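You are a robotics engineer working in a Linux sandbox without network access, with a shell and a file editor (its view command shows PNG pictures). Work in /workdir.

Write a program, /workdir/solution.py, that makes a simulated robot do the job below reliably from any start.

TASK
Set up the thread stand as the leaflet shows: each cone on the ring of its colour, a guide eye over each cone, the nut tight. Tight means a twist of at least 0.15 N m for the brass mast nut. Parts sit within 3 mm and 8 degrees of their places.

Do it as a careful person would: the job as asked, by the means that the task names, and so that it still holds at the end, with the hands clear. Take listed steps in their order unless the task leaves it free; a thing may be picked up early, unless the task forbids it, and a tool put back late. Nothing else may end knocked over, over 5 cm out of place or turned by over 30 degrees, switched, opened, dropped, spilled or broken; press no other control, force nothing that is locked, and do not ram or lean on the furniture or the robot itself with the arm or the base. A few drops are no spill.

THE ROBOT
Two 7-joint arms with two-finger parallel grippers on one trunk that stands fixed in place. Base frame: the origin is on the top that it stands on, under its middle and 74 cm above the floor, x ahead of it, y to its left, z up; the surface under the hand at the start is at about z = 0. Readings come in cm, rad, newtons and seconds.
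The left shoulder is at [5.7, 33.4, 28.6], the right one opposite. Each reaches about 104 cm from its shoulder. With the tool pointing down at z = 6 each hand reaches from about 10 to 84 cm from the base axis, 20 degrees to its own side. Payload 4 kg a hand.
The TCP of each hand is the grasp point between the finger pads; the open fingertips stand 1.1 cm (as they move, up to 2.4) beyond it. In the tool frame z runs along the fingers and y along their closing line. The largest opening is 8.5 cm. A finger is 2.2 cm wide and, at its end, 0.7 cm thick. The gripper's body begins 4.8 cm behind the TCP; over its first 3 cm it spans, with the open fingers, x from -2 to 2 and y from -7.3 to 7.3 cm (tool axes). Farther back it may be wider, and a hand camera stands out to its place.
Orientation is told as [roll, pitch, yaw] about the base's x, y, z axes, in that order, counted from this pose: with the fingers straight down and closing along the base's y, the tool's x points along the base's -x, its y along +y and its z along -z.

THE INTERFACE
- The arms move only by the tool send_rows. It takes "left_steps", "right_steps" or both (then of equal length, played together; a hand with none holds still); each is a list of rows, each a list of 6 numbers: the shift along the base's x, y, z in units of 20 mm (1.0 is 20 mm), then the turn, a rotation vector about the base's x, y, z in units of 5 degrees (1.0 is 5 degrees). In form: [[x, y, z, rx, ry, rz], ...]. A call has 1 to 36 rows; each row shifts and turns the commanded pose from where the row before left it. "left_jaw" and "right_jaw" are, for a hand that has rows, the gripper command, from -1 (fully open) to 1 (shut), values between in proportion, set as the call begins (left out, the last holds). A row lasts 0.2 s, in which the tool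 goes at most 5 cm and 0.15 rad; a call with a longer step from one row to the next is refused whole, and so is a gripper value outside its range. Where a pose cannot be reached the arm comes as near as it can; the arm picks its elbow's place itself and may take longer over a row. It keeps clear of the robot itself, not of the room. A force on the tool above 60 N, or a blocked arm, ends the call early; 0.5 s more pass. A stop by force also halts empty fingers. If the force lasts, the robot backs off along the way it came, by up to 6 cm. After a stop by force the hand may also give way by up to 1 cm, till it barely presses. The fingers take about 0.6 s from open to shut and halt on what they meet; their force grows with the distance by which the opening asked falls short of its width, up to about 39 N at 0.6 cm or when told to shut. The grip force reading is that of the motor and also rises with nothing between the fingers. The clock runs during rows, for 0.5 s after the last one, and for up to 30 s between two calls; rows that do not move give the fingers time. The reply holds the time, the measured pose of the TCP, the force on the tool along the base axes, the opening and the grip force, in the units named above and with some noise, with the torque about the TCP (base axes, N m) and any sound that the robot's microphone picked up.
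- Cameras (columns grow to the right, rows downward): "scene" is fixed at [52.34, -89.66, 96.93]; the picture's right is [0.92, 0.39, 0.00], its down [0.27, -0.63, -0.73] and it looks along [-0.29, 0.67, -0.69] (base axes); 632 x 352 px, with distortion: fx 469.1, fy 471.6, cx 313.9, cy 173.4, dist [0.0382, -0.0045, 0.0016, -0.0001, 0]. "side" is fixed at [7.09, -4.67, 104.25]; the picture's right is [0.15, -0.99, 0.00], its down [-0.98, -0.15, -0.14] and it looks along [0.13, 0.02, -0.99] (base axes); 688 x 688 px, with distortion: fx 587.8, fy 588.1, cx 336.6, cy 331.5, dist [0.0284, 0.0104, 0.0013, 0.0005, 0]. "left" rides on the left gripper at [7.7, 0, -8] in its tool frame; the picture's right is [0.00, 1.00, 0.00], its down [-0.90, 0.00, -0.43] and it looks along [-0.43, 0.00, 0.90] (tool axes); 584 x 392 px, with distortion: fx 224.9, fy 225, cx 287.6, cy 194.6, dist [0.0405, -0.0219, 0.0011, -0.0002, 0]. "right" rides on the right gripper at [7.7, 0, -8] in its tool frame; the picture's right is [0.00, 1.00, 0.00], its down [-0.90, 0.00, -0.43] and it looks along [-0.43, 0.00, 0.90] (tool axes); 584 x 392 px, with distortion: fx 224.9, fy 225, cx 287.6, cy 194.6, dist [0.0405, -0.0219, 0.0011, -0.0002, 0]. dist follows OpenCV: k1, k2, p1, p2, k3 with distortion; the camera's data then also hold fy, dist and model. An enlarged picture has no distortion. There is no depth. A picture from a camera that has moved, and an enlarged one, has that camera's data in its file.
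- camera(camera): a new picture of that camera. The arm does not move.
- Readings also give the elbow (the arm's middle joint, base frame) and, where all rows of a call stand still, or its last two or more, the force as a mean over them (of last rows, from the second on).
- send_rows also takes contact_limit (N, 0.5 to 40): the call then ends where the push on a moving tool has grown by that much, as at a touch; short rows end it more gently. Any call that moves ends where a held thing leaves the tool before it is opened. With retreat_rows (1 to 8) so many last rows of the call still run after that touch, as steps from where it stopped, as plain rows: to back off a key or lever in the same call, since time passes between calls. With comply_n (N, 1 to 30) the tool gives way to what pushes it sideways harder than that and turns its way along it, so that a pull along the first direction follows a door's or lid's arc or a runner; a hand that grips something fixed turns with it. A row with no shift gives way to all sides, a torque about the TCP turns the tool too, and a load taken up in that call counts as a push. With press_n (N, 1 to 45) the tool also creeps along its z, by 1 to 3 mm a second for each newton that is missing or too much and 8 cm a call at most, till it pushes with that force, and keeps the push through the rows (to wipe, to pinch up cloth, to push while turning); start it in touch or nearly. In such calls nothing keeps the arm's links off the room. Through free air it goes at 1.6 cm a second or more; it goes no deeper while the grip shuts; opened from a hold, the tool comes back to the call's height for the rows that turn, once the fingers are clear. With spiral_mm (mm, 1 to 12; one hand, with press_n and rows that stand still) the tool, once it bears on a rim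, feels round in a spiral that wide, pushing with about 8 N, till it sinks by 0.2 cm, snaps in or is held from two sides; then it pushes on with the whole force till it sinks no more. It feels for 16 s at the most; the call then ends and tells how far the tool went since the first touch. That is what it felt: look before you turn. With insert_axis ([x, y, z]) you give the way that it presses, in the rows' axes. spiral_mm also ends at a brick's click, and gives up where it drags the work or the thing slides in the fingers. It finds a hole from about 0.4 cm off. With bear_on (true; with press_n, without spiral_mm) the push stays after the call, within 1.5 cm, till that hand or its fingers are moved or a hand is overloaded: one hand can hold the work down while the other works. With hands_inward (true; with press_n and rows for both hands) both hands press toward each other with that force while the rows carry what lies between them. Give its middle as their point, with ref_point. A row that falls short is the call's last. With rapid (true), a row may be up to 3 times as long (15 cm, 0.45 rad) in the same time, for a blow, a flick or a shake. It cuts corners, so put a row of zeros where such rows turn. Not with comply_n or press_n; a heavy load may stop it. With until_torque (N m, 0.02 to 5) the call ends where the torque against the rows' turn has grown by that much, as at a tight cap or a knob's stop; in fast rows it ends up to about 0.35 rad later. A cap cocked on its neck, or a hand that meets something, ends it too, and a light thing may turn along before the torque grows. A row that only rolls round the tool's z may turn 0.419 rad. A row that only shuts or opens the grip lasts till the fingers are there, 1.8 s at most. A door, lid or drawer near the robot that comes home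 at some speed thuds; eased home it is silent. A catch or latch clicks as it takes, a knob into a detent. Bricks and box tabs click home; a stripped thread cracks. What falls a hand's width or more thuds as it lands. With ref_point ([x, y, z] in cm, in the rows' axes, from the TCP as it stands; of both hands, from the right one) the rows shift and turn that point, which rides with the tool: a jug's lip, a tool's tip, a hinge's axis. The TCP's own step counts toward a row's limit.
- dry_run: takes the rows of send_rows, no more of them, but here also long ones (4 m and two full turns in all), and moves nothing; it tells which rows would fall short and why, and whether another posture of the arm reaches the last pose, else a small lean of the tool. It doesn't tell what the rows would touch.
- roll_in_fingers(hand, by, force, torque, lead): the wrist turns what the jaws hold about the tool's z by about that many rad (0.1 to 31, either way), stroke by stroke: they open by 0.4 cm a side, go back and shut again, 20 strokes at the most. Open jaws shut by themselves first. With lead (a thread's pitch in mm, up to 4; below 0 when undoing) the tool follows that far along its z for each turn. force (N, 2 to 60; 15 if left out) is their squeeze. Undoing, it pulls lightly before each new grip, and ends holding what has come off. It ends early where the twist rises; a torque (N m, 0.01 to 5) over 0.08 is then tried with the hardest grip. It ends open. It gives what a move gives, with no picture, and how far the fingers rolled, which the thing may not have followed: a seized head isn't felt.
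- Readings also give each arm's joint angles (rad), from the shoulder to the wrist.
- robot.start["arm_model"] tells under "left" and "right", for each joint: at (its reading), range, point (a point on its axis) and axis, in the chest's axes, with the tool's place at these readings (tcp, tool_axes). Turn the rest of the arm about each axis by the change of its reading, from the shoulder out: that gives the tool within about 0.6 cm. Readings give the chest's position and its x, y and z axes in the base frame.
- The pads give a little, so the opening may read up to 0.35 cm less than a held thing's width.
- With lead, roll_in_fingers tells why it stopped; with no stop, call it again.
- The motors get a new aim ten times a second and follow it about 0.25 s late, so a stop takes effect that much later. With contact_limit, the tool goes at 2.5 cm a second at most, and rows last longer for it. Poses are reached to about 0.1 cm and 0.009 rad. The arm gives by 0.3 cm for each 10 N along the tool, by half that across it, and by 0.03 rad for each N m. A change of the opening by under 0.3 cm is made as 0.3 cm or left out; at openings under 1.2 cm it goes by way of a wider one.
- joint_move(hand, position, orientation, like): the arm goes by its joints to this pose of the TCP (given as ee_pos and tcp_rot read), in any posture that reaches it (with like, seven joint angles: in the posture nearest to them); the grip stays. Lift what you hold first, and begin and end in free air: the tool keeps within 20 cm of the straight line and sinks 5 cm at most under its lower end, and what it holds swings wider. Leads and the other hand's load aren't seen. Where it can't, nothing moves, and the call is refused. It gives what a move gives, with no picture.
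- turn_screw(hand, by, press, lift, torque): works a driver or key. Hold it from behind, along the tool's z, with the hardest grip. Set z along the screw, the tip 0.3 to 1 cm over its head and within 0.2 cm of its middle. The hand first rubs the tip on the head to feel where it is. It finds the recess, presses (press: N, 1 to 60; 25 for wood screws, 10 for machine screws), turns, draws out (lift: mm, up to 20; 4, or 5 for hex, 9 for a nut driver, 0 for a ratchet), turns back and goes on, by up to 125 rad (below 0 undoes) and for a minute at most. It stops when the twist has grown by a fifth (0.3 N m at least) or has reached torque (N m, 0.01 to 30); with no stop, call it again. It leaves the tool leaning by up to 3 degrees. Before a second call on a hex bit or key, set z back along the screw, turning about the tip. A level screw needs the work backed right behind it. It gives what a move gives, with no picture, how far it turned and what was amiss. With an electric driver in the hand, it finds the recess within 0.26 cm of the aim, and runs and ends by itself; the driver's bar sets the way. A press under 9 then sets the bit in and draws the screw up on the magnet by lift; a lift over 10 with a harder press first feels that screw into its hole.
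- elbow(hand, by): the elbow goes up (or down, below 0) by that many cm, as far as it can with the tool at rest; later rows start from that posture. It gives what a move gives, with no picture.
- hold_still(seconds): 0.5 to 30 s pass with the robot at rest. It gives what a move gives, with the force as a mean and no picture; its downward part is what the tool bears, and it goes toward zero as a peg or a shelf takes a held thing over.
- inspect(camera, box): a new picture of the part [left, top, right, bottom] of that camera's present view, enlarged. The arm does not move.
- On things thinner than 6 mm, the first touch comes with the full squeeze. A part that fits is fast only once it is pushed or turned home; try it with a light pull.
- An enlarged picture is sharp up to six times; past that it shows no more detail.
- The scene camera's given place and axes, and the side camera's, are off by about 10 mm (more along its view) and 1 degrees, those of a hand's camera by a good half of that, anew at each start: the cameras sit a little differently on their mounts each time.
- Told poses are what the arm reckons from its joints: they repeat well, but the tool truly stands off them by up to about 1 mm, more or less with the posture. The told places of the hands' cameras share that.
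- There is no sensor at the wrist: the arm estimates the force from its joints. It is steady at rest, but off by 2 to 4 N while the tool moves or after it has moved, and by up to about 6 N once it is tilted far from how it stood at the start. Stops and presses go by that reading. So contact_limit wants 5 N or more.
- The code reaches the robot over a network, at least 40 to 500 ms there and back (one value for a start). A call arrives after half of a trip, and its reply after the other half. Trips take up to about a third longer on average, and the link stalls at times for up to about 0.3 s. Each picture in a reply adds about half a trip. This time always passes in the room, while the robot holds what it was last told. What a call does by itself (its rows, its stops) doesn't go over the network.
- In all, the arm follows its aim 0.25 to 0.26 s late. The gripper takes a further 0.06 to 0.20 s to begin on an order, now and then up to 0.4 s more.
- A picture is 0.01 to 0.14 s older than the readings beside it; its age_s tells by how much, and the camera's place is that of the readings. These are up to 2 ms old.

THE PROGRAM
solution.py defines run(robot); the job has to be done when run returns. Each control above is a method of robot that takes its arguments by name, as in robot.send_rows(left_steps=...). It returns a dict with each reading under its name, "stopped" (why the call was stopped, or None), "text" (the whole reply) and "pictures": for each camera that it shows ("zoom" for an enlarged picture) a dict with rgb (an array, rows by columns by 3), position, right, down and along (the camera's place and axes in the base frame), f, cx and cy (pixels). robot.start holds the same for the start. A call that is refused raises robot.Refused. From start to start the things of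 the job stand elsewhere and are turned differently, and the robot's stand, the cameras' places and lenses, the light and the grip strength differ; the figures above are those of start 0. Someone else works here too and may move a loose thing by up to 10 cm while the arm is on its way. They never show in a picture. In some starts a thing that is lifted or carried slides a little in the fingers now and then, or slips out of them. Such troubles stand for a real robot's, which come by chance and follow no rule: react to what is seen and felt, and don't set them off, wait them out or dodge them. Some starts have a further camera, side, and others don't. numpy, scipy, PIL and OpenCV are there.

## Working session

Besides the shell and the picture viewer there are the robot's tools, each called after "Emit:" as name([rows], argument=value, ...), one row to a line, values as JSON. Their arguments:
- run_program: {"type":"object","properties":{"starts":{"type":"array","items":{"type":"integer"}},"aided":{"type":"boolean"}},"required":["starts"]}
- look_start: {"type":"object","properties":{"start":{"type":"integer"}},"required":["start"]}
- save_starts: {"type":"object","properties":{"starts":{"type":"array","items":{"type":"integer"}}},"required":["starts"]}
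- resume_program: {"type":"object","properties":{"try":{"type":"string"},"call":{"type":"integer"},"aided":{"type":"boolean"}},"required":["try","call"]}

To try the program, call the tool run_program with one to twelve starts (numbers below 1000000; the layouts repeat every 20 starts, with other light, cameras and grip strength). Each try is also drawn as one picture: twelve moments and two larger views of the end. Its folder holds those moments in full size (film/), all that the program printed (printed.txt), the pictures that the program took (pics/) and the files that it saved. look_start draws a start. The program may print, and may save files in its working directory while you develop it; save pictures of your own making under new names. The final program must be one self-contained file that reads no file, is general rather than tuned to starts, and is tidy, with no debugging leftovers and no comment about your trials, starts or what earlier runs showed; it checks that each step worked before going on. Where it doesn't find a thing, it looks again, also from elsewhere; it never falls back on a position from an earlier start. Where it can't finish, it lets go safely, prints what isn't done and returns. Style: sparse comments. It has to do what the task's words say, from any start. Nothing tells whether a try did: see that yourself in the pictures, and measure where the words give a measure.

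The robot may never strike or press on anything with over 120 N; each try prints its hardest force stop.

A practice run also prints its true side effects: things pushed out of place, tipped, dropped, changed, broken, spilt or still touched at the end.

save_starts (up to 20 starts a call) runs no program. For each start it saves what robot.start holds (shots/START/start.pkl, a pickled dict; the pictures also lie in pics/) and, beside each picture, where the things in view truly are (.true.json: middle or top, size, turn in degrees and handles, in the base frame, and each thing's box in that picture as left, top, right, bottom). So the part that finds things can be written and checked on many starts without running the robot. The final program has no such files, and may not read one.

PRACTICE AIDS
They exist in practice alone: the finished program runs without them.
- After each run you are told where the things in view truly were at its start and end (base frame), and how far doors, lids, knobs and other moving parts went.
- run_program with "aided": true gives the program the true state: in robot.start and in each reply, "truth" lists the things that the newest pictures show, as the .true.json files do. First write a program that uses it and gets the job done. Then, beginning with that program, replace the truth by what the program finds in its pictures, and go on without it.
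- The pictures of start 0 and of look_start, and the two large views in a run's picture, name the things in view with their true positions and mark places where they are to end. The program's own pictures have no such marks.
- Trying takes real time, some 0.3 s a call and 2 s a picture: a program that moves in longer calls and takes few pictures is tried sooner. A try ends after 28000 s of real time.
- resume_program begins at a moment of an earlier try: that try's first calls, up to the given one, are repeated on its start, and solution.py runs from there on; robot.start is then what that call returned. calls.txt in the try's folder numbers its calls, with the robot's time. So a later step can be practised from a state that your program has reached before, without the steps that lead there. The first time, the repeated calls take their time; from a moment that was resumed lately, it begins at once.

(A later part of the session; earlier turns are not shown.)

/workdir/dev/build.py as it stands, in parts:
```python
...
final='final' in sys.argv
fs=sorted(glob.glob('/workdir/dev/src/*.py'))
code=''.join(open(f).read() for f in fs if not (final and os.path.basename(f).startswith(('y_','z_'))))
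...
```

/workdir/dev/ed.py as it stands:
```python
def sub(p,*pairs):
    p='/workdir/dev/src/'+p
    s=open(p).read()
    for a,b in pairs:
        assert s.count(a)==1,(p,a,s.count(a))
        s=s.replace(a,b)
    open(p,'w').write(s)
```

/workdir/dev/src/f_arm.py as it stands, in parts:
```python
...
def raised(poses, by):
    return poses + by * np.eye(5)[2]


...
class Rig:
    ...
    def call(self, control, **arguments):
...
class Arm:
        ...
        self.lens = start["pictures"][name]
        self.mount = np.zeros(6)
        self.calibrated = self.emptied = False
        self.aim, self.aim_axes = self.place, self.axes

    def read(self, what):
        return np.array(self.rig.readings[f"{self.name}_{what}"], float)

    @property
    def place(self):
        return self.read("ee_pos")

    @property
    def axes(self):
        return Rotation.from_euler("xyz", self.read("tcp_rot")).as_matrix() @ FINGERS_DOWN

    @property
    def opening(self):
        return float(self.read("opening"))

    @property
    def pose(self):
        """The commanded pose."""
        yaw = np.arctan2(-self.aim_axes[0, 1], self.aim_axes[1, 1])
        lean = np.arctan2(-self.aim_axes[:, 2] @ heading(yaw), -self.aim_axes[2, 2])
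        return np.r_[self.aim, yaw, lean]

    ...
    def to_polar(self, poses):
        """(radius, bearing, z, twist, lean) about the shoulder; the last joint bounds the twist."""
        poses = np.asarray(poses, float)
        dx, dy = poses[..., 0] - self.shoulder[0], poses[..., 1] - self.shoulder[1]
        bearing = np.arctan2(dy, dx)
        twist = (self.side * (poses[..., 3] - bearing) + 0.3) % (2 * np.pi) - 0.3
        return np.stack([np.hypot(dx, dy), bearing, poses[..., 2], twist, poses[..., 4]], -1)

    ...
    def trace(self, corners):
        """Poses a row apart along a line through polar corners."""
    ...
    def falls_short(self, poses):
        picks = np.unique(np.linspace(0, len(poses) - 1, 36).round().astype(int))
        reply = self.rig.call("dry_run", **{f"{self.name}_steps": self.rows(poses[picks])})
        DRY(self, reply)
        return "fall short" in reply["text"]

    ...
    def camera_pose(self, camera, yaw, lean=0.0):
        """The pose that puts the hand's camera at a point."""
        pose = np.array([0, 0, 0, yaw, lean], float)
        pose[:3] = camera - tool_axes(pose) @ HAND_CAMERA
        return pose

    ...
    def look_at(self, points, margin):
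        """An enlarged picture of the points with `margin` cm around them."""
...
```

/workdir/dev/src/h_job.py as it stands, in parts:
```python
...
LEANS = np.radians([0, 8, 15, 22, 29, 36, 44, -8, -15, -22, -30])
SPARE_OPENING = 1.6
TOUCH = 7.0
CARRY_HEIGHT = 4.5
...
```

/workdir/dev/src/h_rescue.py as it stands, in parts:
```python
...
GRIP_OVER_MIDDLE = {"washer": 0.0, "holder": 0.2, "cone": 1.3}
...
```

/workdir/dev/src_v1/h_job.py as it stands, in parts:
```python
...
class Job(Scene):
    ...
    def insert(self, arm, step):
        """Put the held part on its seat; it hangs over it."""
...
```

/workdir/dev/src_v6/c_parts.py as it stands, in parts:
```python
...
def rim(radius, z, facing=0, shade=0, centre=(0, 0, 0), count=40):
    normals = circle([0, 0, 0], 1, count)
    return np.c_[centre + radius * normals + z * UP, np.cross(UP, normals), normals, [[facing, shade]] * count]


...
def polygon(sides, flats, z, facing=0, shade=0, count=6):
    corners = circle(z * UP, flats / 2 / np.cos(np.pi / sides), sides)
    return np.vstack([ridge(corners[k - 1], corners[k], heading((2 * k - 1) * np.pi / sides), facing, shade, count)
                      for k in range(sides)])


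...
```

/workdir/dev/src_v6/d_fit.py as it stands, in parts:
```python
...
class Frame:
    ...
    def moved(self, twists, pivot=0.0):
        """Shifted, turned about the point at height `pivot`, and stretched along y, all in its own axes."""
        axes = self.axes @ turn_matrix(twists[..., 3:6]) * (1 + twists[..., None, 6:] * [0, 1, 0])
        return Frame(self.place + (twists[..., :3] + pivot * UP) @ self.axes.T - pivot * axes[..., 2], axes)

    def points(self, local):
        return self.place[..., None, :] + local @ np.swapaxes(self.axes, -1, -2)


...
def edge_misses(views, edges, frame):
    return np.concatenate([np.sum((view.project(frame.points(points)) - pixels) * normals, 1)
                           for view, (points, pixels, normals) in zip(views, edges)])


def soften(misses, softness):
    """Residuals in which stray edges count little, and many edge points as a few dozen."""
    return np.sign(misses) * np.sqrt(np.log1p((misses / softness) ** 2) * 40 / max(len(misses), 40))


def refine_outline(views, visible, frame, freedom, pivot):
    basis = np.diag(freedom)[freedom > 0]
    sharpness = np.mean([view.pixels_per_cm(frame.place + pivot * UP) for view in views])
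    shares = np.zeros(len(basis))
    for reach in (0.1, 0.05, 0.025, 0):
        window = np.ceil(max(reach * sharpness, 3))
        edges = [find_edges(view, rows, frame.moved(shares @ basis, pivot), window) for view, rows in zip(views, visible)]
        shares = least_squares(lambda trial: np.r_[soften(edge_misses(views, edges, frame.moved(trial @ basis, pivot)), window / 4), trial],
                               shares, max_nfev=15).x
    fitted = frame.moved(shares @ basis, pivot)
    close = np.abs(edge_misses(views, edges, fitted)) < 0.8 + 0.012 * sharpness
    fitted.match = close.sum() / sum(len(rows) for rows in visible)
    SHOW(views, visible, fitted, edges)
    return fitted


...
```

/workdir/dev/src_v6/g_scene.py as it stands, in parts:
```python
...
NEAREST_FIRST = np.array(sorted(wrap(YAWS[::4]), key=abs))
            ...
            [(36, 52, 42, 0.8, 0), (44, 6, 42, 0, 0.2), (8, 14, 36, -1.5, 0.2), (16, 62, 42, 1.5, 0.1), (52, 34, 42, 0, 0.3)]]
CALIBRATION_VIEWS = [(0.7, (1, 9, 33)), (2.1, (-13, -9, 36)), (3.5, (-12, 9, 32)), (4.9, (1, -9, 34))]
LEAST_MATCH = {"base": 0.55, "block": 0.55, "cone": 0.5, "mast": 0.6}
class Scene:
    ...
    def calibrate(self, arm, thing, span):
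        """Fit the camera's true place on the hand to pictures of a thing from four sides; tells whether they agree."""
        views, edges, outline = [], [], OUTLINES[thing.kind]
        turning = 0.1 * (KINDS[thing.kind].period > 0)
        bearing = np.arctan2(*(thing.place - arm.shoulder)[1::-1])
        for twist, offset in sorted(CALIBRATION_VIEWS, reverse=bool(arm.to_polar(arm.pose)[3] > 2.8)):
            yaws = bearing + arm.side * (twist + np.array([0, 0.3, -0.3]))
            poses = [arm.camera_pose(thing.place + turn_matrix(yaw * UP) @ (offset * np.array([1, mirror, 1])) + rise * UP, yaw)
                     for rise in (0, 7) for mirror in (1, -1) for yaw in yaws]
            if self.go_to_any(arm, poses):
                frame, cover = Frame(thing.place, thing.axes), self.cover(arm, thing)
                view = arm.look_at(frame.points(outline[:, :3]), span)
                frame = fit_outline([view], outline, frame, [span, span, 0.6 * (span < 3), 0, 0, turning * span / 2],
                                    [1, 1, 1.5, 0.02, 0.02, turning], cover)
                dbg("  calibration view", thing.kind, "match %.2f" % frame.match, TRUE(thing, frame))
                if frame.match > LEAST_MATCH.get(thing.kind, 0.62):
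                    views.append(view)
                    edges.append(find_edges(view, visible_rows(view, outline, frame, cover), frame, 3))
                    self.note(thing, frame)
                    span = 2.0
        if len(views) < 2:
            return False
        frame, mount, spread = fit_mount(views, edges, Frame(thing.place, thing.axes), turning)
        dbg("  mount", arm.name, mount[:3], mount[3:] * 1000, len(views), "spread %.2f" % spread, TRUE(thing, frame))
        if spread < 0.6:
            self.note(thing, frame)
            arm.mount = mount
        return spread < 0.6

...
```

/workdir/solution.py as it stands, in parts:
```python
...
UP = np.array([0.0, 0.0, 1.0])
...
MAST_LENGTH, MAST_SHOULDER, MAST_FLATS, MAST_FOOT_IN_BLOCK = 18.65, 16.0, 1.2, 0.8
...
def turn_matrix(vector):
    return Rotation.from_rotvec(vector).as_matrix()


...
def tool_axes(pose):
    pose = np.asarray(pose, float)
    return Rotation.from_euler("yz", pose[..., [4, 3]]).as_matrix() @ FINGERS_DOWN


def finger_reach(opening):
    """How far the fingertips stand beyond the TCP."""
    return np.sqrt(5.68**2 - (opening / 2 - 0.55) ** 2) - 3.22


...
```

```bash
cd /workdir; awk 'length($0)>126 {print NR": "$0}' solution.py
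```

```text
156:     "held mast": [rim(0.2, MAST_LENGTH, 1, 1, count=24), rim(0.2, MAST_LENGTH, -1, count=24), polygon(6, MAST_FLATS, 0.2, 1, count=10),
492:     levers = np.r_[1, 1, 1, [np.linalg.norm(np.cross(axis, offsets), axis=1).max() for axis in np.eye(3)], np.abs(offsets[:, 1]).max()]
546:         shares = least_squares(lambda trial: np.r_[soften(edge_misses(views, edges, frame.moved(trial @ basis, pivot)), window / 4), trial],
938:         self.rig.call("send_rows", **{f"{self.name}_steps": [[0] * 6] * 3}, press_n=force, spiral_mm=width, insert_axis=[0, 0, -1])
1037:         polar = np.array(list(product((30, 22), arm.side * np.radians([-25, -10, 10, 35, 55, 80, 110]), (42, 54), (twist, 1.5, 3, 4.5), [0])))
1064:             poses = [arm.camera_pose(thing.place + turn_matrix(yaw * UP) @ (offset * np.array([1, mirror, 1])) + rise * UP, yaw)
1138:                      for height, back, lean in ((36, 7, 0), (44, 8, 0), (36, 16, -0.2), (36, -3, 0.3)) for yaw in arm.pose[3] + NEAREST_FIRST]
1147:                 poses = [(x - back, arm.side * y, z, arm.side * (yaw + turn), lean) for back in (0, 6) for turn in (0, 0.6, 1.2)]
1256:         costs = self.pose_costs(arm, poses, lift_from(thing.kind, thing.place), obstacles, KINDS[thing.kind].width + SPARE_OPENING)
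1331:                           then=raised(grip, np.linspace(lift, 0, 4)[:, None]), opening=KINDS[thing.kind].width + SPARE_OPENING):
1410:             views = [arm.look_at(guess.points(np.array([[0, 0, z]])), margin) for z, margin in ((1.0, 2.5), (MAST_LENGTH - 1, 2.0))]
1559:         poses[:, :3] = middle + GRIP_OVER_MIDDLE[kind] * axis + tool_axes(poses)[:, :, 2] * (depths - finger_reach(part.width))[:, None]
1565:         costs += 13 * (tilts != 0) + 4 * leans**2 + 3 * put_leans**2 + 5 * np.maximum(-leans, 0) + 5 * np.maximum(-put_leans, 0)
1604:                 puts = [put for put in puts if not arm.falls_short(arm.trace(arm.to_polar([above, raised(put, above[2] - put[2]), put])))]
```

```bash
cd /workdir/dev; python3 - <<'E'
from ed import sub
sub('c_parts.py',("""rim(0.2, MAST_LENGTH, -1, count=24), polygon(6, MAST_FLATS, 0.2, 1, count=10),
""","""rim(0.2, MAST_LENGTH, -1, count=24),
                  polygon(6, MAST_FLATS, 0.2, 1, count=10),
"""))
sub('d_fit.py',("""    levers = np.r_[1, 1, 1, [np.linalg.norm(np.cross(axis, offsets), axis=1).max() for axis in np.eye(3)], np.abs(offsets[:, 1]).max()]
""","""    radii = [np.linalg.norm(np.cross(axis, offsets), axis=1).max() for axis in np.eye(3)]
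    levers = np.r_[1, 1, 1, radii, np.abs(offsets[:, 1]).max()]
"""),
("""    shares = np.zeros(len(basis))
    for reach in (0.1, 0.05, 0.025, 0):
""","""    shares = np.zeros(len(basis))

    def residuals(trial, edges, softness):
        return np.r_[soften(edge_misses(views, edges, frame.moved(trial @ basis, pivot)), softness), trial]

    for reach in (0.1, 0.05, 0.025, 0):
"""),
("""        shares = least_squares(lambda trial: np.r_[soften(edge_misses(views, edges, frame.moved(trial @ basis, pivot)), window / 4), trial],
                               shares, max_nfev=15).x
""","""        shares = least_squares(residuals, shares, max_nfev=15, args=(edges, window / 4)).x
"""))
sub('f_arm.py',("""        self.rig.call("send_rows", **{f"{self.name}_steps": [[0] * 6] * 3}, press_n=force, spiral_mm=width, insert_axis=[0, 0, -1])
""","""        self.rig.call("send_rows", **{f"{self.name}_steps": [[0] * 6] * 3}, press_n=force, spiral_mm=width,
                      insert_axis=[0, 0, -1])
"""))
sub('g_scene.py',("""        polar = np.array(list(product((30, 22), arm.side * np.radians([-25, -10, 10, 35, 55, 80, 110]), (42, 54), (twist, 1.5, 3, 4.5), [0])))
""","""        polar = np.array(list(product((30, 22), arm.side * PARKING_BEARINGS, (42, 54), (twist, 1.5, 3, 4.5), [0])))
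"""),
("CALIBRATION_VIEWS = [","PARKING_BEARINGS = np.radians([-25, -10, 10, 35, 55, 80, 110])\nCALIBRATION_VIEWS = ["),
("""            poses = [arm.camera_pose(thing.place + turn_matrix(yaw * UP) @ (offset * np.array([1, mirror, 1])) + rise * UP, yaw)
""","""            poses = [arm.camera_pose(thing.place + turn_matrix(yaw * UP) @ [ahead, mirror * aside, height + rise], yaw)
"""),
("for twist, offset in sorted(CALIBRATION_VIEWS,","for twist, (ahead, aside, height) in sorted(CALIBRATION_VIEWS,"),
("""(36, -3, 0.3)) for yaw in arm.pose[3] + NEAREST_FIRST]""","""(36, -3, 0.3))
                     for yaw in arm.pose[3] + NEAREST_FIRST]"""),
("""arm.side * (yaw + turn), lean) for back in (0, 6)""","""arm.side * (yaw + turn), lean)
                         for back in (0, 6)"""))
sub('c_parts.py',("""    @property
    def narrowest(self):""","""    @property
    def open_width(self):
        return self.width + 1.6

    @property
    def narrowest(self):"""))
import re,glob
for f in glob.glob('src/*.py'):
    s=open(f).read()
    s2=s.replace('.width + SPARE_OPENING','.open_width').replace('SPARE_OPENING = 1.6\n','')
    if s2!=s: open(f,'w').write(s2)
sub('h_job.py',("""            views = [arm.look_at(guess.points(np.array([[0, 0, z]])), margin) for z, margin in ((1.0, 2.5), (MAST_LENGTH - 1, 2.0))]
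""","""            views = [arm.look_at(guess.points(z * UP[None]), margin) for z, margin in ((1.0, 2.5), (MAST_LENGTH - 1, 2.0))]
"""))
sub('h_rescue.py',("""        poses[:, :3] = middle + GRIP_OVER_MIDDLE[kind] * axis + tool_axes(poses)[:, :, 2] * (depths - finger_reach(part.width))[:, None]
""","""        poses[:, :3] = middle + GRIP_OVER_MIDDLE[kind] * axis
        poses[:, :3] += tool_axes(poses)[:, :, 2] * (depths - finger_reach(part.width))[:, None]
"""),
("""        costs += 13 * (tilts != 0) + 4 * leans**2 + 3 * put_leans**2 + 5 * np.maximum(-leans, 0) + 5 * np.maximum(-put_leans, 0)
""","""        costs += 13 * (tilts != 0) + 4 * leans**2 + 3 * put_leans**2 - 5 * (leans.clip(max=0) + put_leans.clip(max=0))
"""),
("""                puts = [put for put in puts if not arm.falls_short(arm.trace(arm.to_polar([above, raised(put, above[2] - put[2]), put])))]
""","""                paths = [arm.trace(arm.to_polar([above, raised(put, above[2] - put[2]), put])) for put in puts]
                puts = [put for put, path in zip(puts, paths) if not arm.falls_short(path)]
"""))
E
grep -n SPARE_OPENING src/*; python3 build.py final; awk 'length($0)>124 {print NR": "$0}' ../solution.py; python3 -c "
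import sys; sys.path.insert(0,'/workdir'); import solution"; rm -rf ../__pycache__; cp -r src src_v7
```

```text
1950 lines
517:     pixels, ahead, outward = (view.project(frame.points(rows[:, :3] + 0.01 * way)) for way in (0, rows[:, 3:6], rows[:, 6:9]))
589: BODIES = {"washer": [(2.7, -0.37), (2.7, 0.37)], "holder": [(1.88, -1.7), (1.42, 1.7)], "cone": [(2.88, -4.12), (2.17, 3.69)]}
632:         scores = np.average((inside[..., 3] * contrast / (contrast + 0.15)).mean(2), 1, np.linalg.norm(sides, axis=2) + 1e-6)
1009:             [(36, 52, 42, 0.8, 0), (44, 6, 42, 0, 0.2), (8, 14, 36, -1.5, 0.2), (16, 62, 42, 1.5, 0.1), (52, 34, 42, 0, 0.3)]]
1133:         self.scanned += [view.on_level(view.size * CORNERS, KINDS["cone"].height)[:, :2].astype(np.float32) for view in views]
1284:                 twists = [arm.to_polar(grip_poses(end.kind, end.place, end.yaw + YAWS, lean))[:, 3] for end in (thing, seat)]
1327:         self.things = [other for other in self.things if other is not thing and (thing.kind, other.kind) != ("mast", "block")]
1568:         options = np.array(list(product(yaws, PICK_LEANS, (0.2, 0.5, 0.9), [0] if kind == "washer" else [0, LYING, -LYING])))
1594:         middles, axes = np.einsum("nij,kj->kni", tool_axes(poses), np.array([lie[:3] - grip[:3], lie[3:]]) @ tool_axes(grip))
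1616:             if len(puts) and arm.travel(above, obstacles, floor=above[2], then=np.linspace(above, grip, 5), opening=opening):
```

Emit:
run_program(starts=[362,363,364,365,366,367,368,369,370,371,372,373])

```text
start 362: the program ran to its end; ended at 789 s after 384 calls; force stops 0; side effects: none; picture: runs/027_start362/film.png
truly, at the start (base frame, cm): thread stand base middle [30.1, 5.0, 2.7], turned -88.0 degrees; felt washer middle [45.7, 35.7, 0.4], turned 74.0 degrees; cone holder middle [13.7, -15.2, 1.7], turned 23.0 degrees; felt washer middle [29.2, 38.3, 0.4], turned -8.0 degrees; cone holder middle [35.1, -9.8, 1.7], turned -175.0 degrees; felt washer middle [21.3, 23.5, 0.4], turned 7.0 degrees; cone holder middle [24.6, -11.9, 1.7], turned -143.0 degrees; blue thread cone middle [42.4, 24.8, 5.0], turned 100.0 degrees; red thread cone middle [46.8, -3.8, 5.0], turned -113.0 degrees; yellow thread cone middle [46.8, 16.0, 5.0], turned 92.0 degrees; stand mast middle [46.8, 6.9, 10.1], turned -67.0 degrees; thread guide middle [34.1, -23.2, 0.8], turned 146.0 degrees; brass mast nut middle [13.9, 14.7, 0.7], turned 135.0 degrees; mast block middle [46.8, 6.9, 1.8], turned -67.0 degrees; green thread cone middle [48.0, -17.0, 5.0], turned 90.0 degrees; leaflet middle [63.9, 18.3, 13.3], turned -89.0 degrees
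truly, at the end (base frame, cm): thread stand base middle [30.1, 5.0, 2.7], turned -88.0 degrees; felt washer middle [35.5, 5.1, 1.8], turned 91.0 degrees; cone holder middle [27.5, 0.2, 3.9], turned 1.0 degrees; felt washer middle [27.3, 9.6, 1.8], turned -67.0 degrees; cone holder middle [27.2, 9.6, 3.9], turned -150.0 degrees; felt washer middle [27.5, 0.3, 1.8], turned -13.0 degrees; cone holder middle [35.5, 5.1, 3.9], turned -141.0 degrees; blue thread cone middle [35.5, 5.1, 7.2], turned 72.0 degrees; red thread cone middle [27.3, 9.6, 7.2], turned -119.0 degrees; yellow thread cone middle [27.5, 0.2, 7.2], turned 18.0 degrees; stand mast middle [30.1, 5.0, 10.7], turned -88.0 degrees; thread guide middle [29.5, 3.8, 18.2], turned 152.0 degrees; brass mast nut middle [30.1, 5.0, 19.7], turned 107.0 degrees; form plate middle [26.5, -62.5, 1.3], turned -84.0 degrees; chest section middle [27.8, -49.5, 1.2], turned -79.0 degrees; belly section middle [36.1, -62.0, 1.2], turned -95.0 degrees
The thread stand is set up.

start 363: the program ran to its end; ended at 769 s after 397 calls; force stops 0; side effects: none; picture: runs/027_start363/film.png
truly, at the start (base frame, cm): thread stand base middle [24.2, 6.2, 2.7], turned -89.0 degrees; felt washer middle [17.5, 28.3, 0.4], turned 29.0 degrees; cone holder middle [13.4, -17.7, 1.7], turned -90.0 degrees; felt washer middle [28.1, 25.5, 0.4], turned -20.0 degrees; cone holder middle [33.7, -8.4, 1.7], turned 156.0 degrees; felt washer middle [28.9, 39.4, 0.4], turned 19.0 degrees; cone holder middle [13.4, -10.1, 1.7], turned -97.0 degrees; blue thread cone middle [40.4, 30.2, 5.0], turned -41.0 degrees; red thread cone middle [25.0, -10.4, 5.0], turned -82.0 degrees; yellow thread cone middle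 [40.0, 17.7, 5.0], turned 13.0 degrees; stand mast middle [42.2, 5.6, 10.1], turned -87.0 degrees; thread guide middle [31.5, -22.7, 0.8], turned -55.0 degrees; brass mast nut middle [5.8, 12.8, 0.7], turned -68.0 degrees; mast block middle [42.2, 5.6, 1.8], turned -87.0 degrees; leaflet middle [58.2, 6.8, 13.3], turned -91.0 degrees; green thread cone middle [43.0, -17.0, 5.0], turned 90.0 degrees
truly, at the end (base frame, cm): thread stand base middle [24.2, 6.2, 2.7], turned -89.0 degrees; felt washer middle [21.5, 1.5, 1.8], turned 49.0 degrees; cone holder middle [21.6, 1.5, 3.9], turned -127.0 degrees; felt washer middle [29.6, 6.3, 1.8], turned -14.0 degrees; cone holder middle [29.6, 6.3, 3.9], turned 171.0 degrees; felt washer middle [21.4, 10.9, 1.8], turned 29.0 degrees; cone holder middle [21.4, 10.9, 3.9], turned -56.0 degrees; blue thread cone middle [29.6, 6.3, 7.2], turned -89.0 degrees; red thread cone middle [21.4, 10.9, 7.2], turned -66.0 degrees; yellow thread cone middle [21.6, 1.5, 7.2], turned -56.0 degrees; stand mast middle [24.2, 6.2, 10.7], turned -89.0 degrees; thread guide middle [25.5, 6.2, 18.2], turned -90.0 degrees; brass mast nut middle [24.2, 6.2, 19.7], turned -111.0 degrees; form plate middle [21.5, -62.5, 1.3], turned -84.0 degrees; chest section middle [22.8, -49.5, 1.2], turned -79.0 degrees; belly section middle [31.1, -62.0, 1.2], turned -95.0 degrees
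The thread stand is set up.

start 364: the program ran to its end; ended at 722 s after 402 calls; force stops 0; side effects: none; picture: runs/027_start364/film.png
truly, at the start (base frame, cm): thread stand base middle [25.6, -9.2, 2.7], turned -94.0 degrees; felt washer middle [36.4, 8.5, 0.4], turned 49.0 degrees; cone holder middle [25.9, -30.6, 1.7], turned -75.0 degrees; felt washer middle [27.8, 21.3, 0.4], turned 136.0 degrees; cone holder middle [30.1, -39.6, 1.7], turned -9.0 degrees; felt washer middle [13.4, 11.5, 0.4], turned -92.0 degrees; cone holder middle [19.5, -32.4, 1.7], turned -106.0 degrees; blue thread cone middle [48.6, 16.2, 5.0], turned -61.0 degrees; red thread cone middle [46.0, -22.9, 5.0], turned 124.0 degrees; yellow thread cone middle [36.9, 20.7, 5.0], turned -3.0 degrees; stand mast middle [47.2, -9.1, 10.1], turned -106.0 degrees; thread guide middle [18.4, -47.9, 0.8], turned -87.0 degrees; brass mast nut middle [44.9, -1.7, 0.7], turned 104.0 degrees; green thread cone middle [48.0, -32.0, 5.0], turned 90.0 degrees; leaflet middle [63.6, -11.0, 13.3], turned -90.0 degrees; mast block middle [47.2, -9.1, 1.8], turned -106.0 degrees
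truly, at the end (base frame, cm): thread stand base middle [25.6, -9.2, 2.7], turned -94.0 degrees; felt washer middle [31.0, -9.7, 1.8], turned 22.0 degrees; cone holder middle [23.3, -4.4, 3.9], turned -26.0 degrees; felt washer middle [22.6, -13.6, 1.8], turned 84.0 degrees; cone holder middle [31.0, -9.6, 3.9], turned 46.0 degrees; felt washer middle [23.3, -4.3, 1.8], turned -110.0 degrees; cone holder middle [22.6, -13.7, 3.9], turned -96.0 degrees; blue thread cone middle [30.9, -9.6, 7.2], turned -94.0 degrees; red thread cone middle [23.3, -4.4, 7.2], turned 172.0 degrees; yellow thread cone middle [22.6, -13.6, 7.2], turned -16.0 degrees; stand mast middle [25.6, -9.2, 10.7], turned -95.0 degrees; thread guide middle [25.0, -8.0, 18.2], turned 25.0 degrees; brass mast nut middle [25.6, -9.2, 19.7], turned 101.0 degrees; chest section middle [27.8, -64.5, 1.2], turned -79.0 degrees; hip section middle [37.8, -64.5, 1.2], turned -102.0 degrees
The thread stand is set up.

start 365: the program ran to its end; ended at 839 s after 590 calls; force stops 0; side effects: none; picture: runs/027_start365/film.png
truly, at the start (base frame, cm): thread stand base middle [27.8, 10.2, 2.7], turned -134.0 degrees; felt washer middle [12.9, 20.5, 0.4], turned -39.0 degrees; cone holder middle [11.0, 3.4, 1.7], turned 134.0 degrees; felt washer middle [36.0, 29.1, 0.4], turned -107.0 degrees; cone holder middle [-8.0, 10.5, 1.7], turned -168.0 degrees; felt washer middle [29.5, 42.3, 0.4], turned 52.0 degrees; cone holder middle [8.6, -3.7, 1.7], turned -92.0 degrees; blue thread cone middle [49.5, 16.4, 5.0], turned -15.0 degrees; red thread cone middle [45.4, 6.4, 5.0], turned 121.0 degrees; yellow thread cone middle [51.6, 27.9, 5.0], turned 118.0 degrees; stand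 mast middle [35.7, -3.2, 10.1], turned -145.0 degrees; thread guide middle [2.1, -16.2, 0.8], turned -110.0 degrees; brass mast nut middle [2.0, 12.1, 0.7], turned 46.0 degrees; mast block middle [35.7, -3.2, 1.8], turned -145.0 degrees; leaflet middle [48.3, -13.0, 13.3], turned -135.0 degrees; green thread cone middle [21.9, -17.7, 5.0], turned 45.0 degrees
truly, at the end (base frame, cm): thread stand base middle [27.8, 10.2, 2.7], turned -134.0 degrees; felt washer middle [22.6, 8.7, 1.8], turned -9.0 degrees; cone holder middle [29.1, 15.4, 3.9], turned 120.0 degrees; felt washer middle [31.7, 6.4, 1.8], turned -149.0 degrees; cone holder middle [31.7, 6.4, 3.9], turned 147.0 degrees; felt washer middle [29.0, 15.4, 1.8], turned -7.0 degrees; cone holder middle [22.5, 8.7, 3.9], turned -76.0 degrees; blue thread cone middle [31.7, 6.4, 7.2], turned -6.0 degrees; red thread cone middle [29.1, 15.4, 7.2], turned 145.0 degrees; yellow thread cone middle [22.6, 8.6, 7.2], turned 74.0 degrees; stand mast middle [27.8, 10.2, 10.7], turned -132.0 degrees; thread guide middle [28.1, 11.5, 18.2], turned -14.0 degrees; brass mast nut middle [27.8, 10.2, 19.7], turned -13.0 degrees; green thread cone middle [21.9, -17.7, 5.0], turned 45.0 degrees; leaflet middle [48.3, -13.0, 13.3], turned -135.0 degrees
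The thread stand is set up.

start 366: the program ran to its end; ended at 803 s after 485 calls; force stops 0; side effects: none; picture: runs/027_start366/film.png
truly, at the start (base frame, cm): thread stand base middle [26.3, 42.7, 2.7], turned -97.0 degrees; felt washer middle [17.9, 82.1, 0.4], turned -71.0 degrees; cone holder middle [46.2, 30.9, 1.7], turned 2.0 degrees; felt washer middle [10.0, 64.8, 0.4], turned 177.0 degrees; cone holder middle [17.4, 28.6, 1.7], turned -97.0 degrees; felt washer middle [50.4, 70.9, 0.4], turned -100.0 degrees; cone holder middle [18.7, 20.7, 1.7], turned 65.0 degrees; blue thread cone middle [33.6, 64.5, 5.0], turned 139.0 degrees; red thread cone middle [38.1, 8.2, 5.0], turned 179.0 degrees; yellow thread cone middle [32.5, 78.5, 5.0], turned -25.0 degrees; stand mast middle [43.8, 39.0, 10.1], turned -79.0 degrees; thread guide middle [30.4, 21.9, 0.8], turned -54.0 degrees; brass mast nut middle [10.9, 10.2, 0.7], turned -73.0 degrees; leaflet middle [62.7, 42.9, 13.3], turned -90.0 degrees; green thread cone middle [48.0, 23.0, 5.0], turned 90.0 degrees; mast block middle [43.8, 39.0, 1.8], turned -79.0 degrees
truly, at the end (base frame, cm): thread stand base middle [26.3, 42.7, 2.7], turned -97.0 degrees; felt washer middle [24.2, 47.8, 1.8], turned -173.0 degrees; cone holder middle [31.7, 42.0, 3.9], turned 25.0 degrees; felt washer middle [31.6, 42.0, 1.8], turned 118.0 degrees; cone holder middle [23.1, 38.4, 3.9], turned -60.0 degrees; felt washer middle [23.0, 38.4, 1.8], turned -153.0 degrees; cone holder middle [24.3, 47.7, 3.9], turned -156.0 degrees; blue thread cone middle [31.7, 42.0, 7.2], turned -75.0 degrees; red thread cone middle [24.3, 47.7, 7.2], turned -104.0 degrees; yellow thread cone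 middle [23.1, 38.5, 7.2], turned -62.0 degrees; stand mast middle [26.3, 42.7, 10.7], turned -37.0 degrees; thread guide middle [25.8, 44.0, 18.2], turned 22.0 degrees; brass mast nut middle [26.3, 42.7, 19.7], turned -54.0 degrees; midriff section middle [26.3, -51.9, 1.2], turned -108.0 degrees
Trying again: the cone slipped out of the fingers.
Trying again: the blue cone had fallen.
The thread stand is set up.

start 367: the program ran to its end; ended at 711 s after 407 calls; force stops 0; side effects: none; picture: runs/027_start367/film.png
truly, at the start (base frame, cm): thread stand base middle [27.4, -10.3, 2.7], turned -89.0 degrees; felt washer middle [45.2, 11.7, 0.4], turned 10.0 degrees; felt washer middle [25.8, 13.7, 0.4], turned -11.0 degrees; cone holder middle [7.8, -17.7, 1.7], turned -112.0 degrees; felt washer middle [37.0, 10.6, 0.4], turned -106.0 degrees; cone holder middle [20.3, -35.4, 1.7], turned 133.0 degrees; blue thread cone middle [36.7, 18.8, 5.0], turned 101.0 degrees; red thread cone middle [45.7, -45.5, 5.0], turned 154.0 degrees; yellow thread cone middle [47.6, -1.3, 5.0], turned -45.0 degrees; stand mast middle [45.9, -12.2, 10.1], turned -65.0 degrees; thread guide middle [33.6, -35.4, 0.8], turned -22.0 degrees; brass mast nut middle [32.4, 3.3, 0.7], turned 36.0 degrees; green thread cone middle [48.0, -32.0, 5.0], turned 90.0 degrees; mast block middle [45.9, -12.2, 1.8], turned -65.0 degrees; leaflet middle [63.3, -11.0, 13.3], turned -91.0 degrees; rib section middle [46.5, -64.5, 1.2], turned -86.0 degrees
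truly, at the end (base frame, cm): thread stand base middle [27.4, -10.3, 2.7], turned -89.0 degrees; felt washer middle [24.6, -5.7, 1.8], turned 50.0 degrees; cone holder middle [24.8, -15.1, 3.9], turned 152.0 degrees; felt washer middle [32.8, -10.2, 1.8], turned -62.0 degrees; cone holder middle [32.8, -10.2, 3.9], turned -89.0 degrees; felt washer middle [24.8, -15.1, 1.8], turned -113.0 degrees; cone holder middle [24.5, -5.7, 3.9], turned 116.0 degrees; blue thread cone middle [32.8, -10.2, 7.2], turned 79.0 degrees; red thread cone middle [24.5, -5.6, 7.2], turned -130.0 degrees; yellow thread cone middle [24.8, -15.1, 7.2], turned -38.0 degrees; stand mast middle [27.4, -10.3, 10.7], turned -25.0 degrees; thread guide middle [26.7, -9.2, 18.2], turned 30.0 degrees; brass mast nut middle [27.4, -10.3, 19.7], turned 19.0 degrees; chest section middle [27.8, -64.5, 1.2], turned -79.0 degrees; hip section middle [37.8, -64.5, 1.2], turned -102.0 degrees
Trying again: the washer slipped out of the fingers.
Trying again: the holder is not where it was.
The thread stand is set up.

start 368: the program ran to its end; ended at 767 s after 463 calls; force stops 0; side effects: none; picture: runs/027_start368/film.png
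truly, at the start (base frame, cm): thread stand base middle [31.2, -7.1, 2.7], turned -88.0 degrees; felt washer middle [15.3, 26.4, 0.4], turned 14.0 degrees; cone holder middle [24.0, -23.2, 1.7], turned 74.0 degrees; felt washer middle [10.0, 7.6, 0.4], turned -100.0 degrees; cone holder middle [24.5, -32.8, 1.7], turned 94.0 degrees; felt washer middle [28.9, 20.0, 0.4], turned -147.0 degrees; cone holder middle [16.5, -9.7, 1.7], turned 24.0 degrees; blue thread cone middle [47.0, 8.1, 5.0], turned 125.0 degrees; red thread cone middle [14.3, -21.9, 5.0], turned -7.0 degrees; yellow thread cone middle [50.1, 21.7, 5.0], turned -79.0 degrees; stand mast middle [46.7, -10.2, 10.1], turned -88.0 degrees; thread guide middle [34.9, -28.3, 0.8], turned 27.0 degrees; brass mast nut middle [25.6, 9.1, 0.7], turned -44.0 degrees; green thread cone middle [48.0, -27.0, 5.0], turned 90.0 degrees; leaflet middle [63.1, -8.9, 13.3], turned -92.0 degrees; mast block middle [46.7, -10.1, 1.8], turned -88.0 degrees
truly, at the end (base frame, cm): thread stand base middle [31.2, -7.1, 2.7], turned -88.0 degrees; felt washer middle [28.6, -11.8, 1.8], turned 46.0 degrees; cone holder middle [28.4, -2.5, 3.9], turned 80.0 degrees; felt washer middle [28.4, -2.4, 1.8], turned -93.0 degrees; cone holder middle [28.7, -11.9, 3.9], turned 103.0 degrees; felt washer middle [36.6, -6.9, 1.8], turned -14.0 degrees; cone holder middle [36.6, -6.9, 3.9], turned 25.0 degrees; blue thread cone middle [36.6, -7.0, 7.2], turned 104.0 degrees; red thread cone middle [28.4, -2.4, 7.2], turned -29.0 degrees; yellow thread cone middle [28.7, -11.8, 7.2], turned -131.0 degrees; stand mast middle [31.2, -7.1, 10.7], turned -89.0 degrees; thread guide middle [30.5, -5.9, 18.2], turned 31.0 degrees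; brass mast nut middle [31.2, -7.1, 19.7], turned -79.0 degrees; chest section middle [27.8, -59.5, 1.2], turned -79.0 degrees; form plate middle [26.5, -72.5, 1.3], turned -84.0 degrees; hip section middle [37.8, -59.5, 1.2], turned -102.0 degrees
Trying again: the washer slipped out of the fingers.
Trying again: the washer had fallen.
The thread stand is set up.

start 369: the program ran to its end; ended at 466 s after 480 calls; force stops 0; side effects: none; picture: runs/027_start369/film.png
truly, at the start (base frame, cm): thread stand base middle [31.6, -5.9, 2.7], turned -94.0 degrees; felt washer middle [46.0, 13.8, 0.4], turned 62.0 degrees; cone holder middle [26.8, -22.5, 1.7], turned -58.0 degrees; felt washer middle [54.3, 25.6, 0.4], turned 5.0 degrees; cone holder middle [25.3, -33.5, 1.7], turned 71.0 degrees; felt washer middle [34.1, 13.1, 0.4], turned 57.0 degrees; cone holder middle [14.9, -17.0, 1.7], turned -131.0 degrees; blue thread cone middle [33.3, 22.9, 5.0], turned 25.0 degrees; red thread cone middle [47.1, -15.2, 5.0], turned 100.0 degrees; yellow thread cone middle [35.8, -23.9, 5.0], turned 71.0 degrees; stand mast middle [47.7, -5.1, 10.1], turned -95.0 degrees; thread guide middle [36.7, -40.9, 0.8], turned -95.0 degrees; brass mast nut middle [31.2, -30.8, 0.7], turned 91.0 degrees; leaflet middle [63.1, -4.1, 13.3], turned -90.0 degrees; mast block middle [47.7, -5.1, 1.8], turned -95.0 degrees; rib section middle [46.5, -59.5, 1.2], turned -86.0 degrees
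truly, at the end (base frame, cm): thread stand base middle [31.6, -5.9, 2.7], turned -94.0 degrees; felt washer middle [28.6, -10.5, 1.8], turned 13.0 degrees; cone holder middle [29.2, -1.1, 3.9], turned -47.0 degrees; felt washer middle [37.0, -6.3, 1.8], turned -36.0 degrees; cone holder middle [28.6, -10.5, 3.9], turned 76.0 degrees; felt washer middle [29.2, -1.2, 1.8], turned 38.0 degrees; cone holder middle [37.0, -6.3, 3.9], turned -108.0 degrees; blue thread cone middle [37.1, -6.2, 7.2], turned 4.0 degrees; red thread cone middle [41.2, -23.5, 2.4], turned -169.0 degrees; yellow thread cone middle [35.5, -24.0, 5.0], turned 72.0 degrees; stand mast middle [47.7, -5.1, 10.1], turned -95.0 degrees; thread guide middle [36.7, -40.9, 0.8], turned -95.0 degrees; brass mast nut middle [31.2, -30.8, 0.7], turned 91.0 degrees; chest section middle [27.8, -59.5, 1.2], turned -79.0 degrees; form plate middle [26.5, -72.5, 1.3], turned -84.0 degrees; hip section middle [37.7, -59.6, 1.2], turned -102.0 degrees
Trying again: the cone slipped out of the fingers.
Trying again: no arm gets to the fallen cone.
Trying again: no arm gets to the fallen cone.
Trying again: no arm gets to the fallen cone.
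Trying again: no arm gets to the fallen cone.
Trying again: no arm gets to the fallen cone.
Trying again: no arm gets to the fallen cone.
Trying again: no arm gets to the fallen cone.
Trying again: no arm gets to the fallen cone.
Trying again: no arm gets to the fallen cone.
Giving up: too many attempts failed.
Not done: fitting the red cone, fitting the yellow cone, fitting the mast, fitting the guide, fitting the nut, tightening the nut, setting the guide's eyes over the cones.

start 370: the program ran to its end; ended at 745 s after 431 calls; force stops 0; side effects: none; picture: runs/027_start370/film.png
truly, at the start (base frame, cm): thread stand base middle [20.2, -6.0, 2.7], turned 10.0 degrees; felt washer middle [32.0, 15.3, 0.4], turned -41.0 degrees; cone holder middle [36.8, -27.0, 1.7], turned 100.0 degrees; felt washer middle [35.0, 28.1, 0.4], turned -24.0 degrees; cone holder middle [23.8, -30.1, 1.7], turned -9.0 degrees; felt washer middle [11.5, 10.3, 0.4], turned -97.0 degrees; cone holder middle [17.3, -26.7, 1.7], turned 93.0 degrees; blue thread cone middle [40.9, 18.5, 5.0], turned 93.0 degrees; red thread cone middle [38.2, -11.6, 5.0], turned 48.0 degrees; yellow thread cone middle [47.8, 8.1, 5.0], turned -97.0 degrees; stand mast middle [47.6, -9.5, 10.1], turned -101.0 degrees; thread guide middle [33.2, -42.6, 0.8], turned -72.0 degrees; brass mast nut middle [46.1, -0.2, 0.7], turned 61.0 degrees; green thread cone middle [48.0, -27.0, 5.0], turned 90.0 degrees; mast block middle [47.6, -9.5, 1.8], turned -101.0 degrees; leaflet middle [63.2, -3.5, 13.3], turned -90.0 degrees
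truly, at the end (base frame, cm): thread stand base middle [20.2, -6.0, 2.7], turned 10.0 degrees; felt washer middle [19.3, -0.7, 1.8], turned -30.0 degrees; cone holder middle [19.3, -0.7, 3.9], turned 96.0 degrees; felt washer middle [16.2, -9.5, 1.8], turned -74.0 degrees; cone holder middle [25.3, -7.9, 3.9], turned 2.0 degrees; felt washer middle [25.3, -7.8, 1.8], turned -123.0 degrees; cone holder middle [16.1, -9.5, 3.9], turned 102.0 degrees; blue thread cone middle [19.3, -0.8, 7.2], turned 52.0 degrees; red thread cone middle [16.2, -9.5, 7.2], turned 28.0 degrees; yellow thread cone middle [25.4, -7.9, 7.2], turned -132.0 degrees; stand mast middle [20.2, -6.0, 10.7], turned -110.0 degrees; thread guide middle [20.0, -4.7, 18.2], turned 10.0 degrees; brass mast nut middle [20.2, -6.0, 19.7], turned 69.0 degrees; chest section middle [27.8, -59.5, 1.2], turned -79.0 degrees; form plate middle [26.5, -72.5, 1.3], turned -84.0 degrees; hip section middle [37.7, -59.6, 1.2], turned -102.0 degrees
Trying again: the nut slipped out of the fingers.
The thread stand is set up.

start 371: the program ran to its end; ended at 716 s after 391 calls; force stops 0; side effects: none; picture: runs/027_start371/film.png
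truly, at the start (base frame, cm): thread stand base middle [31.2, 6.0, 2.7], turned 5.0 degrees; felt washer middle [37.7, 31.8, 0.4], turned -174.0 degrees; cone holder middle [10.4, -19.4, 1.7], turned 9.0 degrees; felt washer middle [14.4, 23.1, 0.4], turned -2.0 degrees; cone holder middle [29.9, -8.8, 1.7], turned 155.0 degrees; felt washer middle [28.0, 22.3, 0.4], turned 96.0 degrees; cone holder middle [17.3, -1.0, 1.7], turned -177.0 degrees; blue thread cone middle [19.1, 33.7, 5.0], turned 94.0 degrees; red thread cone middle [32.0, -16.5, 5.0], turned -21.0 degrees; yellow thread cone middle [44.8, 22.2, 5.0], turned 113.0 degrees; stand mast middle [46.5, 6.7, 10.1], turned -96.0 degrees; thread guide middle [20.4, -29.2, 0.8], turned -177.0 degrees; brass mast nut middle [20.6, -19.5, 0.7], turned -179.0 degrees; green thread cone middle [48.0, -17.0, 5.0], turned 90.0 degrees; leaflet middle [62.5, 1.6, 13.3], turned -91.0 degrees; mast block middle [46.5, 6.7, 1.8], turned -96.0 degrees
truly, at the end (base frame, cm): thread stand base middle [31.2, 6.0, 2.7], turned 5.0 degrees; felt washer middle [30.7, 11.3, 1.8], turned -177.0 degrees; cone holder middle [26.8, 2.9, 3.9], turned 44.0 degrees; felt washer middle [26.8, 2.9, 1.8], turned 19.0 degrees; cone holder middle [30.7, 11.4, 3.9], turned 167.0 degrees; felt washer middle [36.0, 3.8, 1.8], turned 71.0 degrees; cone holder middle [36.1, 3.7, 3.9], turned 145.0 degrees; blue thread cone middle [30.7, 11.4, 7.2], turned 78.0 degrees; red thread cone middle [26.8, 2.9, 7.2], turned 8.0 degrees; yellow thread cone middle [36.1, 3.7, 7.2], turned 89.0 degrees; stand mast middle [31.2, 6.0, 10.7], turned -53.0 degrees; thread guide middle [32.4, 5.4, 18.2], turned -116.0 degrees; brass mast nut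 middle [31.2, 6.0, 19.7], turned -162.0 degrees; form plate middle [26.5, -62.5, 1.3], turned -84.0 degrees; chest section middle [27.8, -49.5, 1.2], turned -79.0 degrees; belly section middle [36.1, -62.0, 1.2], turned -95.0 degrees
The thread stand is set up.

start 372: the program ran to its end; ended at 792 s after 453 calls; force stops 0; side effects: none; picture: runs/027_start372/film.png
truly, at the start (base frame, cm): thread stand base middle [30.5, -5.0, 2.7], turned -90.0 degrees; felt washer middle [44.1, 14.8, 0.4], turned 111.0 degrees; cone holder middle [20.2, -35.3, 1.7], turned 119.0 degrees; felt washer middle [9.7, 20.3, 0.4], turned -78.0 degrees; cone holder middle [26.4, -20.0, 1.7], turned -87.0 degrees; felt washer middle [24.8, 12.7, 0.4], turned -163.0 degrees; cone holder middle [15.1, -21.3, 1.7], turned 24.0 degrees; blue thread cone middle [34.2, 13.7, 5.0], turned 6.0 degrees; red thread cone middle [47.5, -16.2, 5.0], turned 87.0 degrees; yellow thread cone middle [56.6, 17.7, 5.0], turned -100.0 degrees; stand mast middle [45.8, -7.1, 10.1], turned -72.0 degrees; thread guide middle [34.8, -33.0, 0.8], turned -85.0 degrees; brass mast nut middle [41.4, -19.7, 0.7], turned -8.0 degrees; green thread cone middle [48.0, -27.0, 5.0], turned 90.0 degrees; leaflet middle [64.0, -9.2, 13.3], turned -89.0 degrees; mast block middle [45.8, -7.1, 1.8], turned -72.0 degrees
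truly, at the end (base frame, cm): thread stand base middle [30.5, -5.1, 2.7], turned -90.0 degrees; felt washer middle [35.9, -5.0, 1.8], turned 96.0 degrees; cone holder middle [27.9, -9.7, 3.9], turned 121.0 degrees; felt washer middle [27.9, -9.8, 1.8], turned 0.0 degrees; cone holder middle [36.0, -5.0, 3.9], turned -101.0 degrees; felt washer middle [27.8, -0.4, 1.8], turned -179.0 degrees; cone holder middle [27.8, -0.4, 3.9], turned 2.0 degrees; blue thread cone middle [36.0, -5.1, 7.2], turned -4.0 degrees; red thread cone middle [27.8, -0.4, 7.2], turned 171.0 degrees; yellow thread cone middle [27.9, -9.7, 7.2], turned -132.0 degrees; stand mast middle [30.5, -5.1, 10.7], turned -91.0 degrees; thread guide middle [31.9, -5.1, 18.2], turned -92.0 degrees; brass mast nut middle [30.5, -5.1, 19.7], turned 11.0 degrees; chest section middle [27.8, -59.5, 1.2], turned -79.0 degrees; form plate middle [26.5, -72.5, 1.3], turned -84.0 degrees; hip section middle [37.8, -59.5, 1.2], turned -102.0 degrees
truly, parts that move: light switch rocker turns from -7 (shut) to 7 (open) degrees: 7 at the start, 7 to 7 on the way, 7 at the end
Trying again: the cone slipped out of the fingers.
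Trying again: the fingers got no hold of the cone.
Trying again: the cone is not where it was.
The thread stand is set up.

start 373: the program ran to its end; ended at 675 s after 378 calls; force stops 0; side effects: none; picture: runs/027_start373/film.png
truly, at the start (base frame, cm): thread stand base middle [17.8, 8.8, 2.7], turned -90.0 degrees; felt washer middle [16.1, 34.2, 0.4], turned 67.0 degrees; cone holder middle [9.5, -15.6, 1.7], turned -77.0 degrees; felt washer middle [18.6, 24.8, 0.4], turned -169.0 degrees; cone holder middle [0.8, -14.3, 1.7], turned 96.0 degrees; felt washer middle [30.4, 28.3, 0.4], turned -45.0 degrees; cone holder middle [35.4, -27.0, 1.7], turned 170.0 degrees; blue thread cone middle [38.5, 19.5, 5.0], turned 88.0 degrees; red thread cone middle [37.4, -2.3, 5.0], turned 11.0 degrees; yellow thread cone middle [32.8, 38.7, 5.0], turned 154.0 degrees; stand mast middle [36.7, 9.5, 10.1], turned -115.0 degrees; thread guide middle [22.8, -10.8, 0.8], turned -55.0 degrees; brass mast nut middle [20.0, -28.4, 0.7], turned 160.0 degrees; green thread cone middle [38.0, -12.0, 5.0], turned 90.0 degrees; leaflet middle [53.7, 6.1, 13.3], turned -91.0 degrees; mast block middle [36.7, 9.5, 1.8], turned -115.0 degrees
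truly, at the end (base frame, cm): thread stand base middle [17.8, 8.8, 2.7], turned -90.0 degrees; felt washer middle [15.1, 4.2, 1.8], turned 151.0 degrees; cone holder middle [15.1, 4.1, 3.9], turned -24.0 degrees; felt washer middle [15.0, 13.5, 1.8], turned -155.0 degrees; cone holder middle [15.1, 13.5, 3.9], turned 163.0 degrees; felt washer middle [23.1, 8.8, 1.8], turned -12.0 degrees; cone holder middle [23.2, 8.8, 3.9], turned -145.0 degrees; blue thread cone middle [23.1, 8.8, 7.2], turned 58.0 degrees; red thread cone middle [15.1, 13.5, 7.2], turned 72.0 degrees; yellow thread cone middle [15.2, 4.1, 7.2], turned 64.0 degrees; stand mast middle [17.8, 8.8, 10.7], turned -152.0 degrees; thread guide middle [19.1, 8.8, 18.2], turned -91.0 degrees; brass mast nut middle [17.8, 8.8, 19.7], turned 158.0 degrees; belly section middle [26.1, -57.0, 1.2], turned -95.0 degrees; form plate middle [16.5, -57.5, 1.3], turned -84.0 degrees; shoulder section middle [35.5, -57.0, 1.2], turned -105.0 degrees
The thread stand is set up.
```

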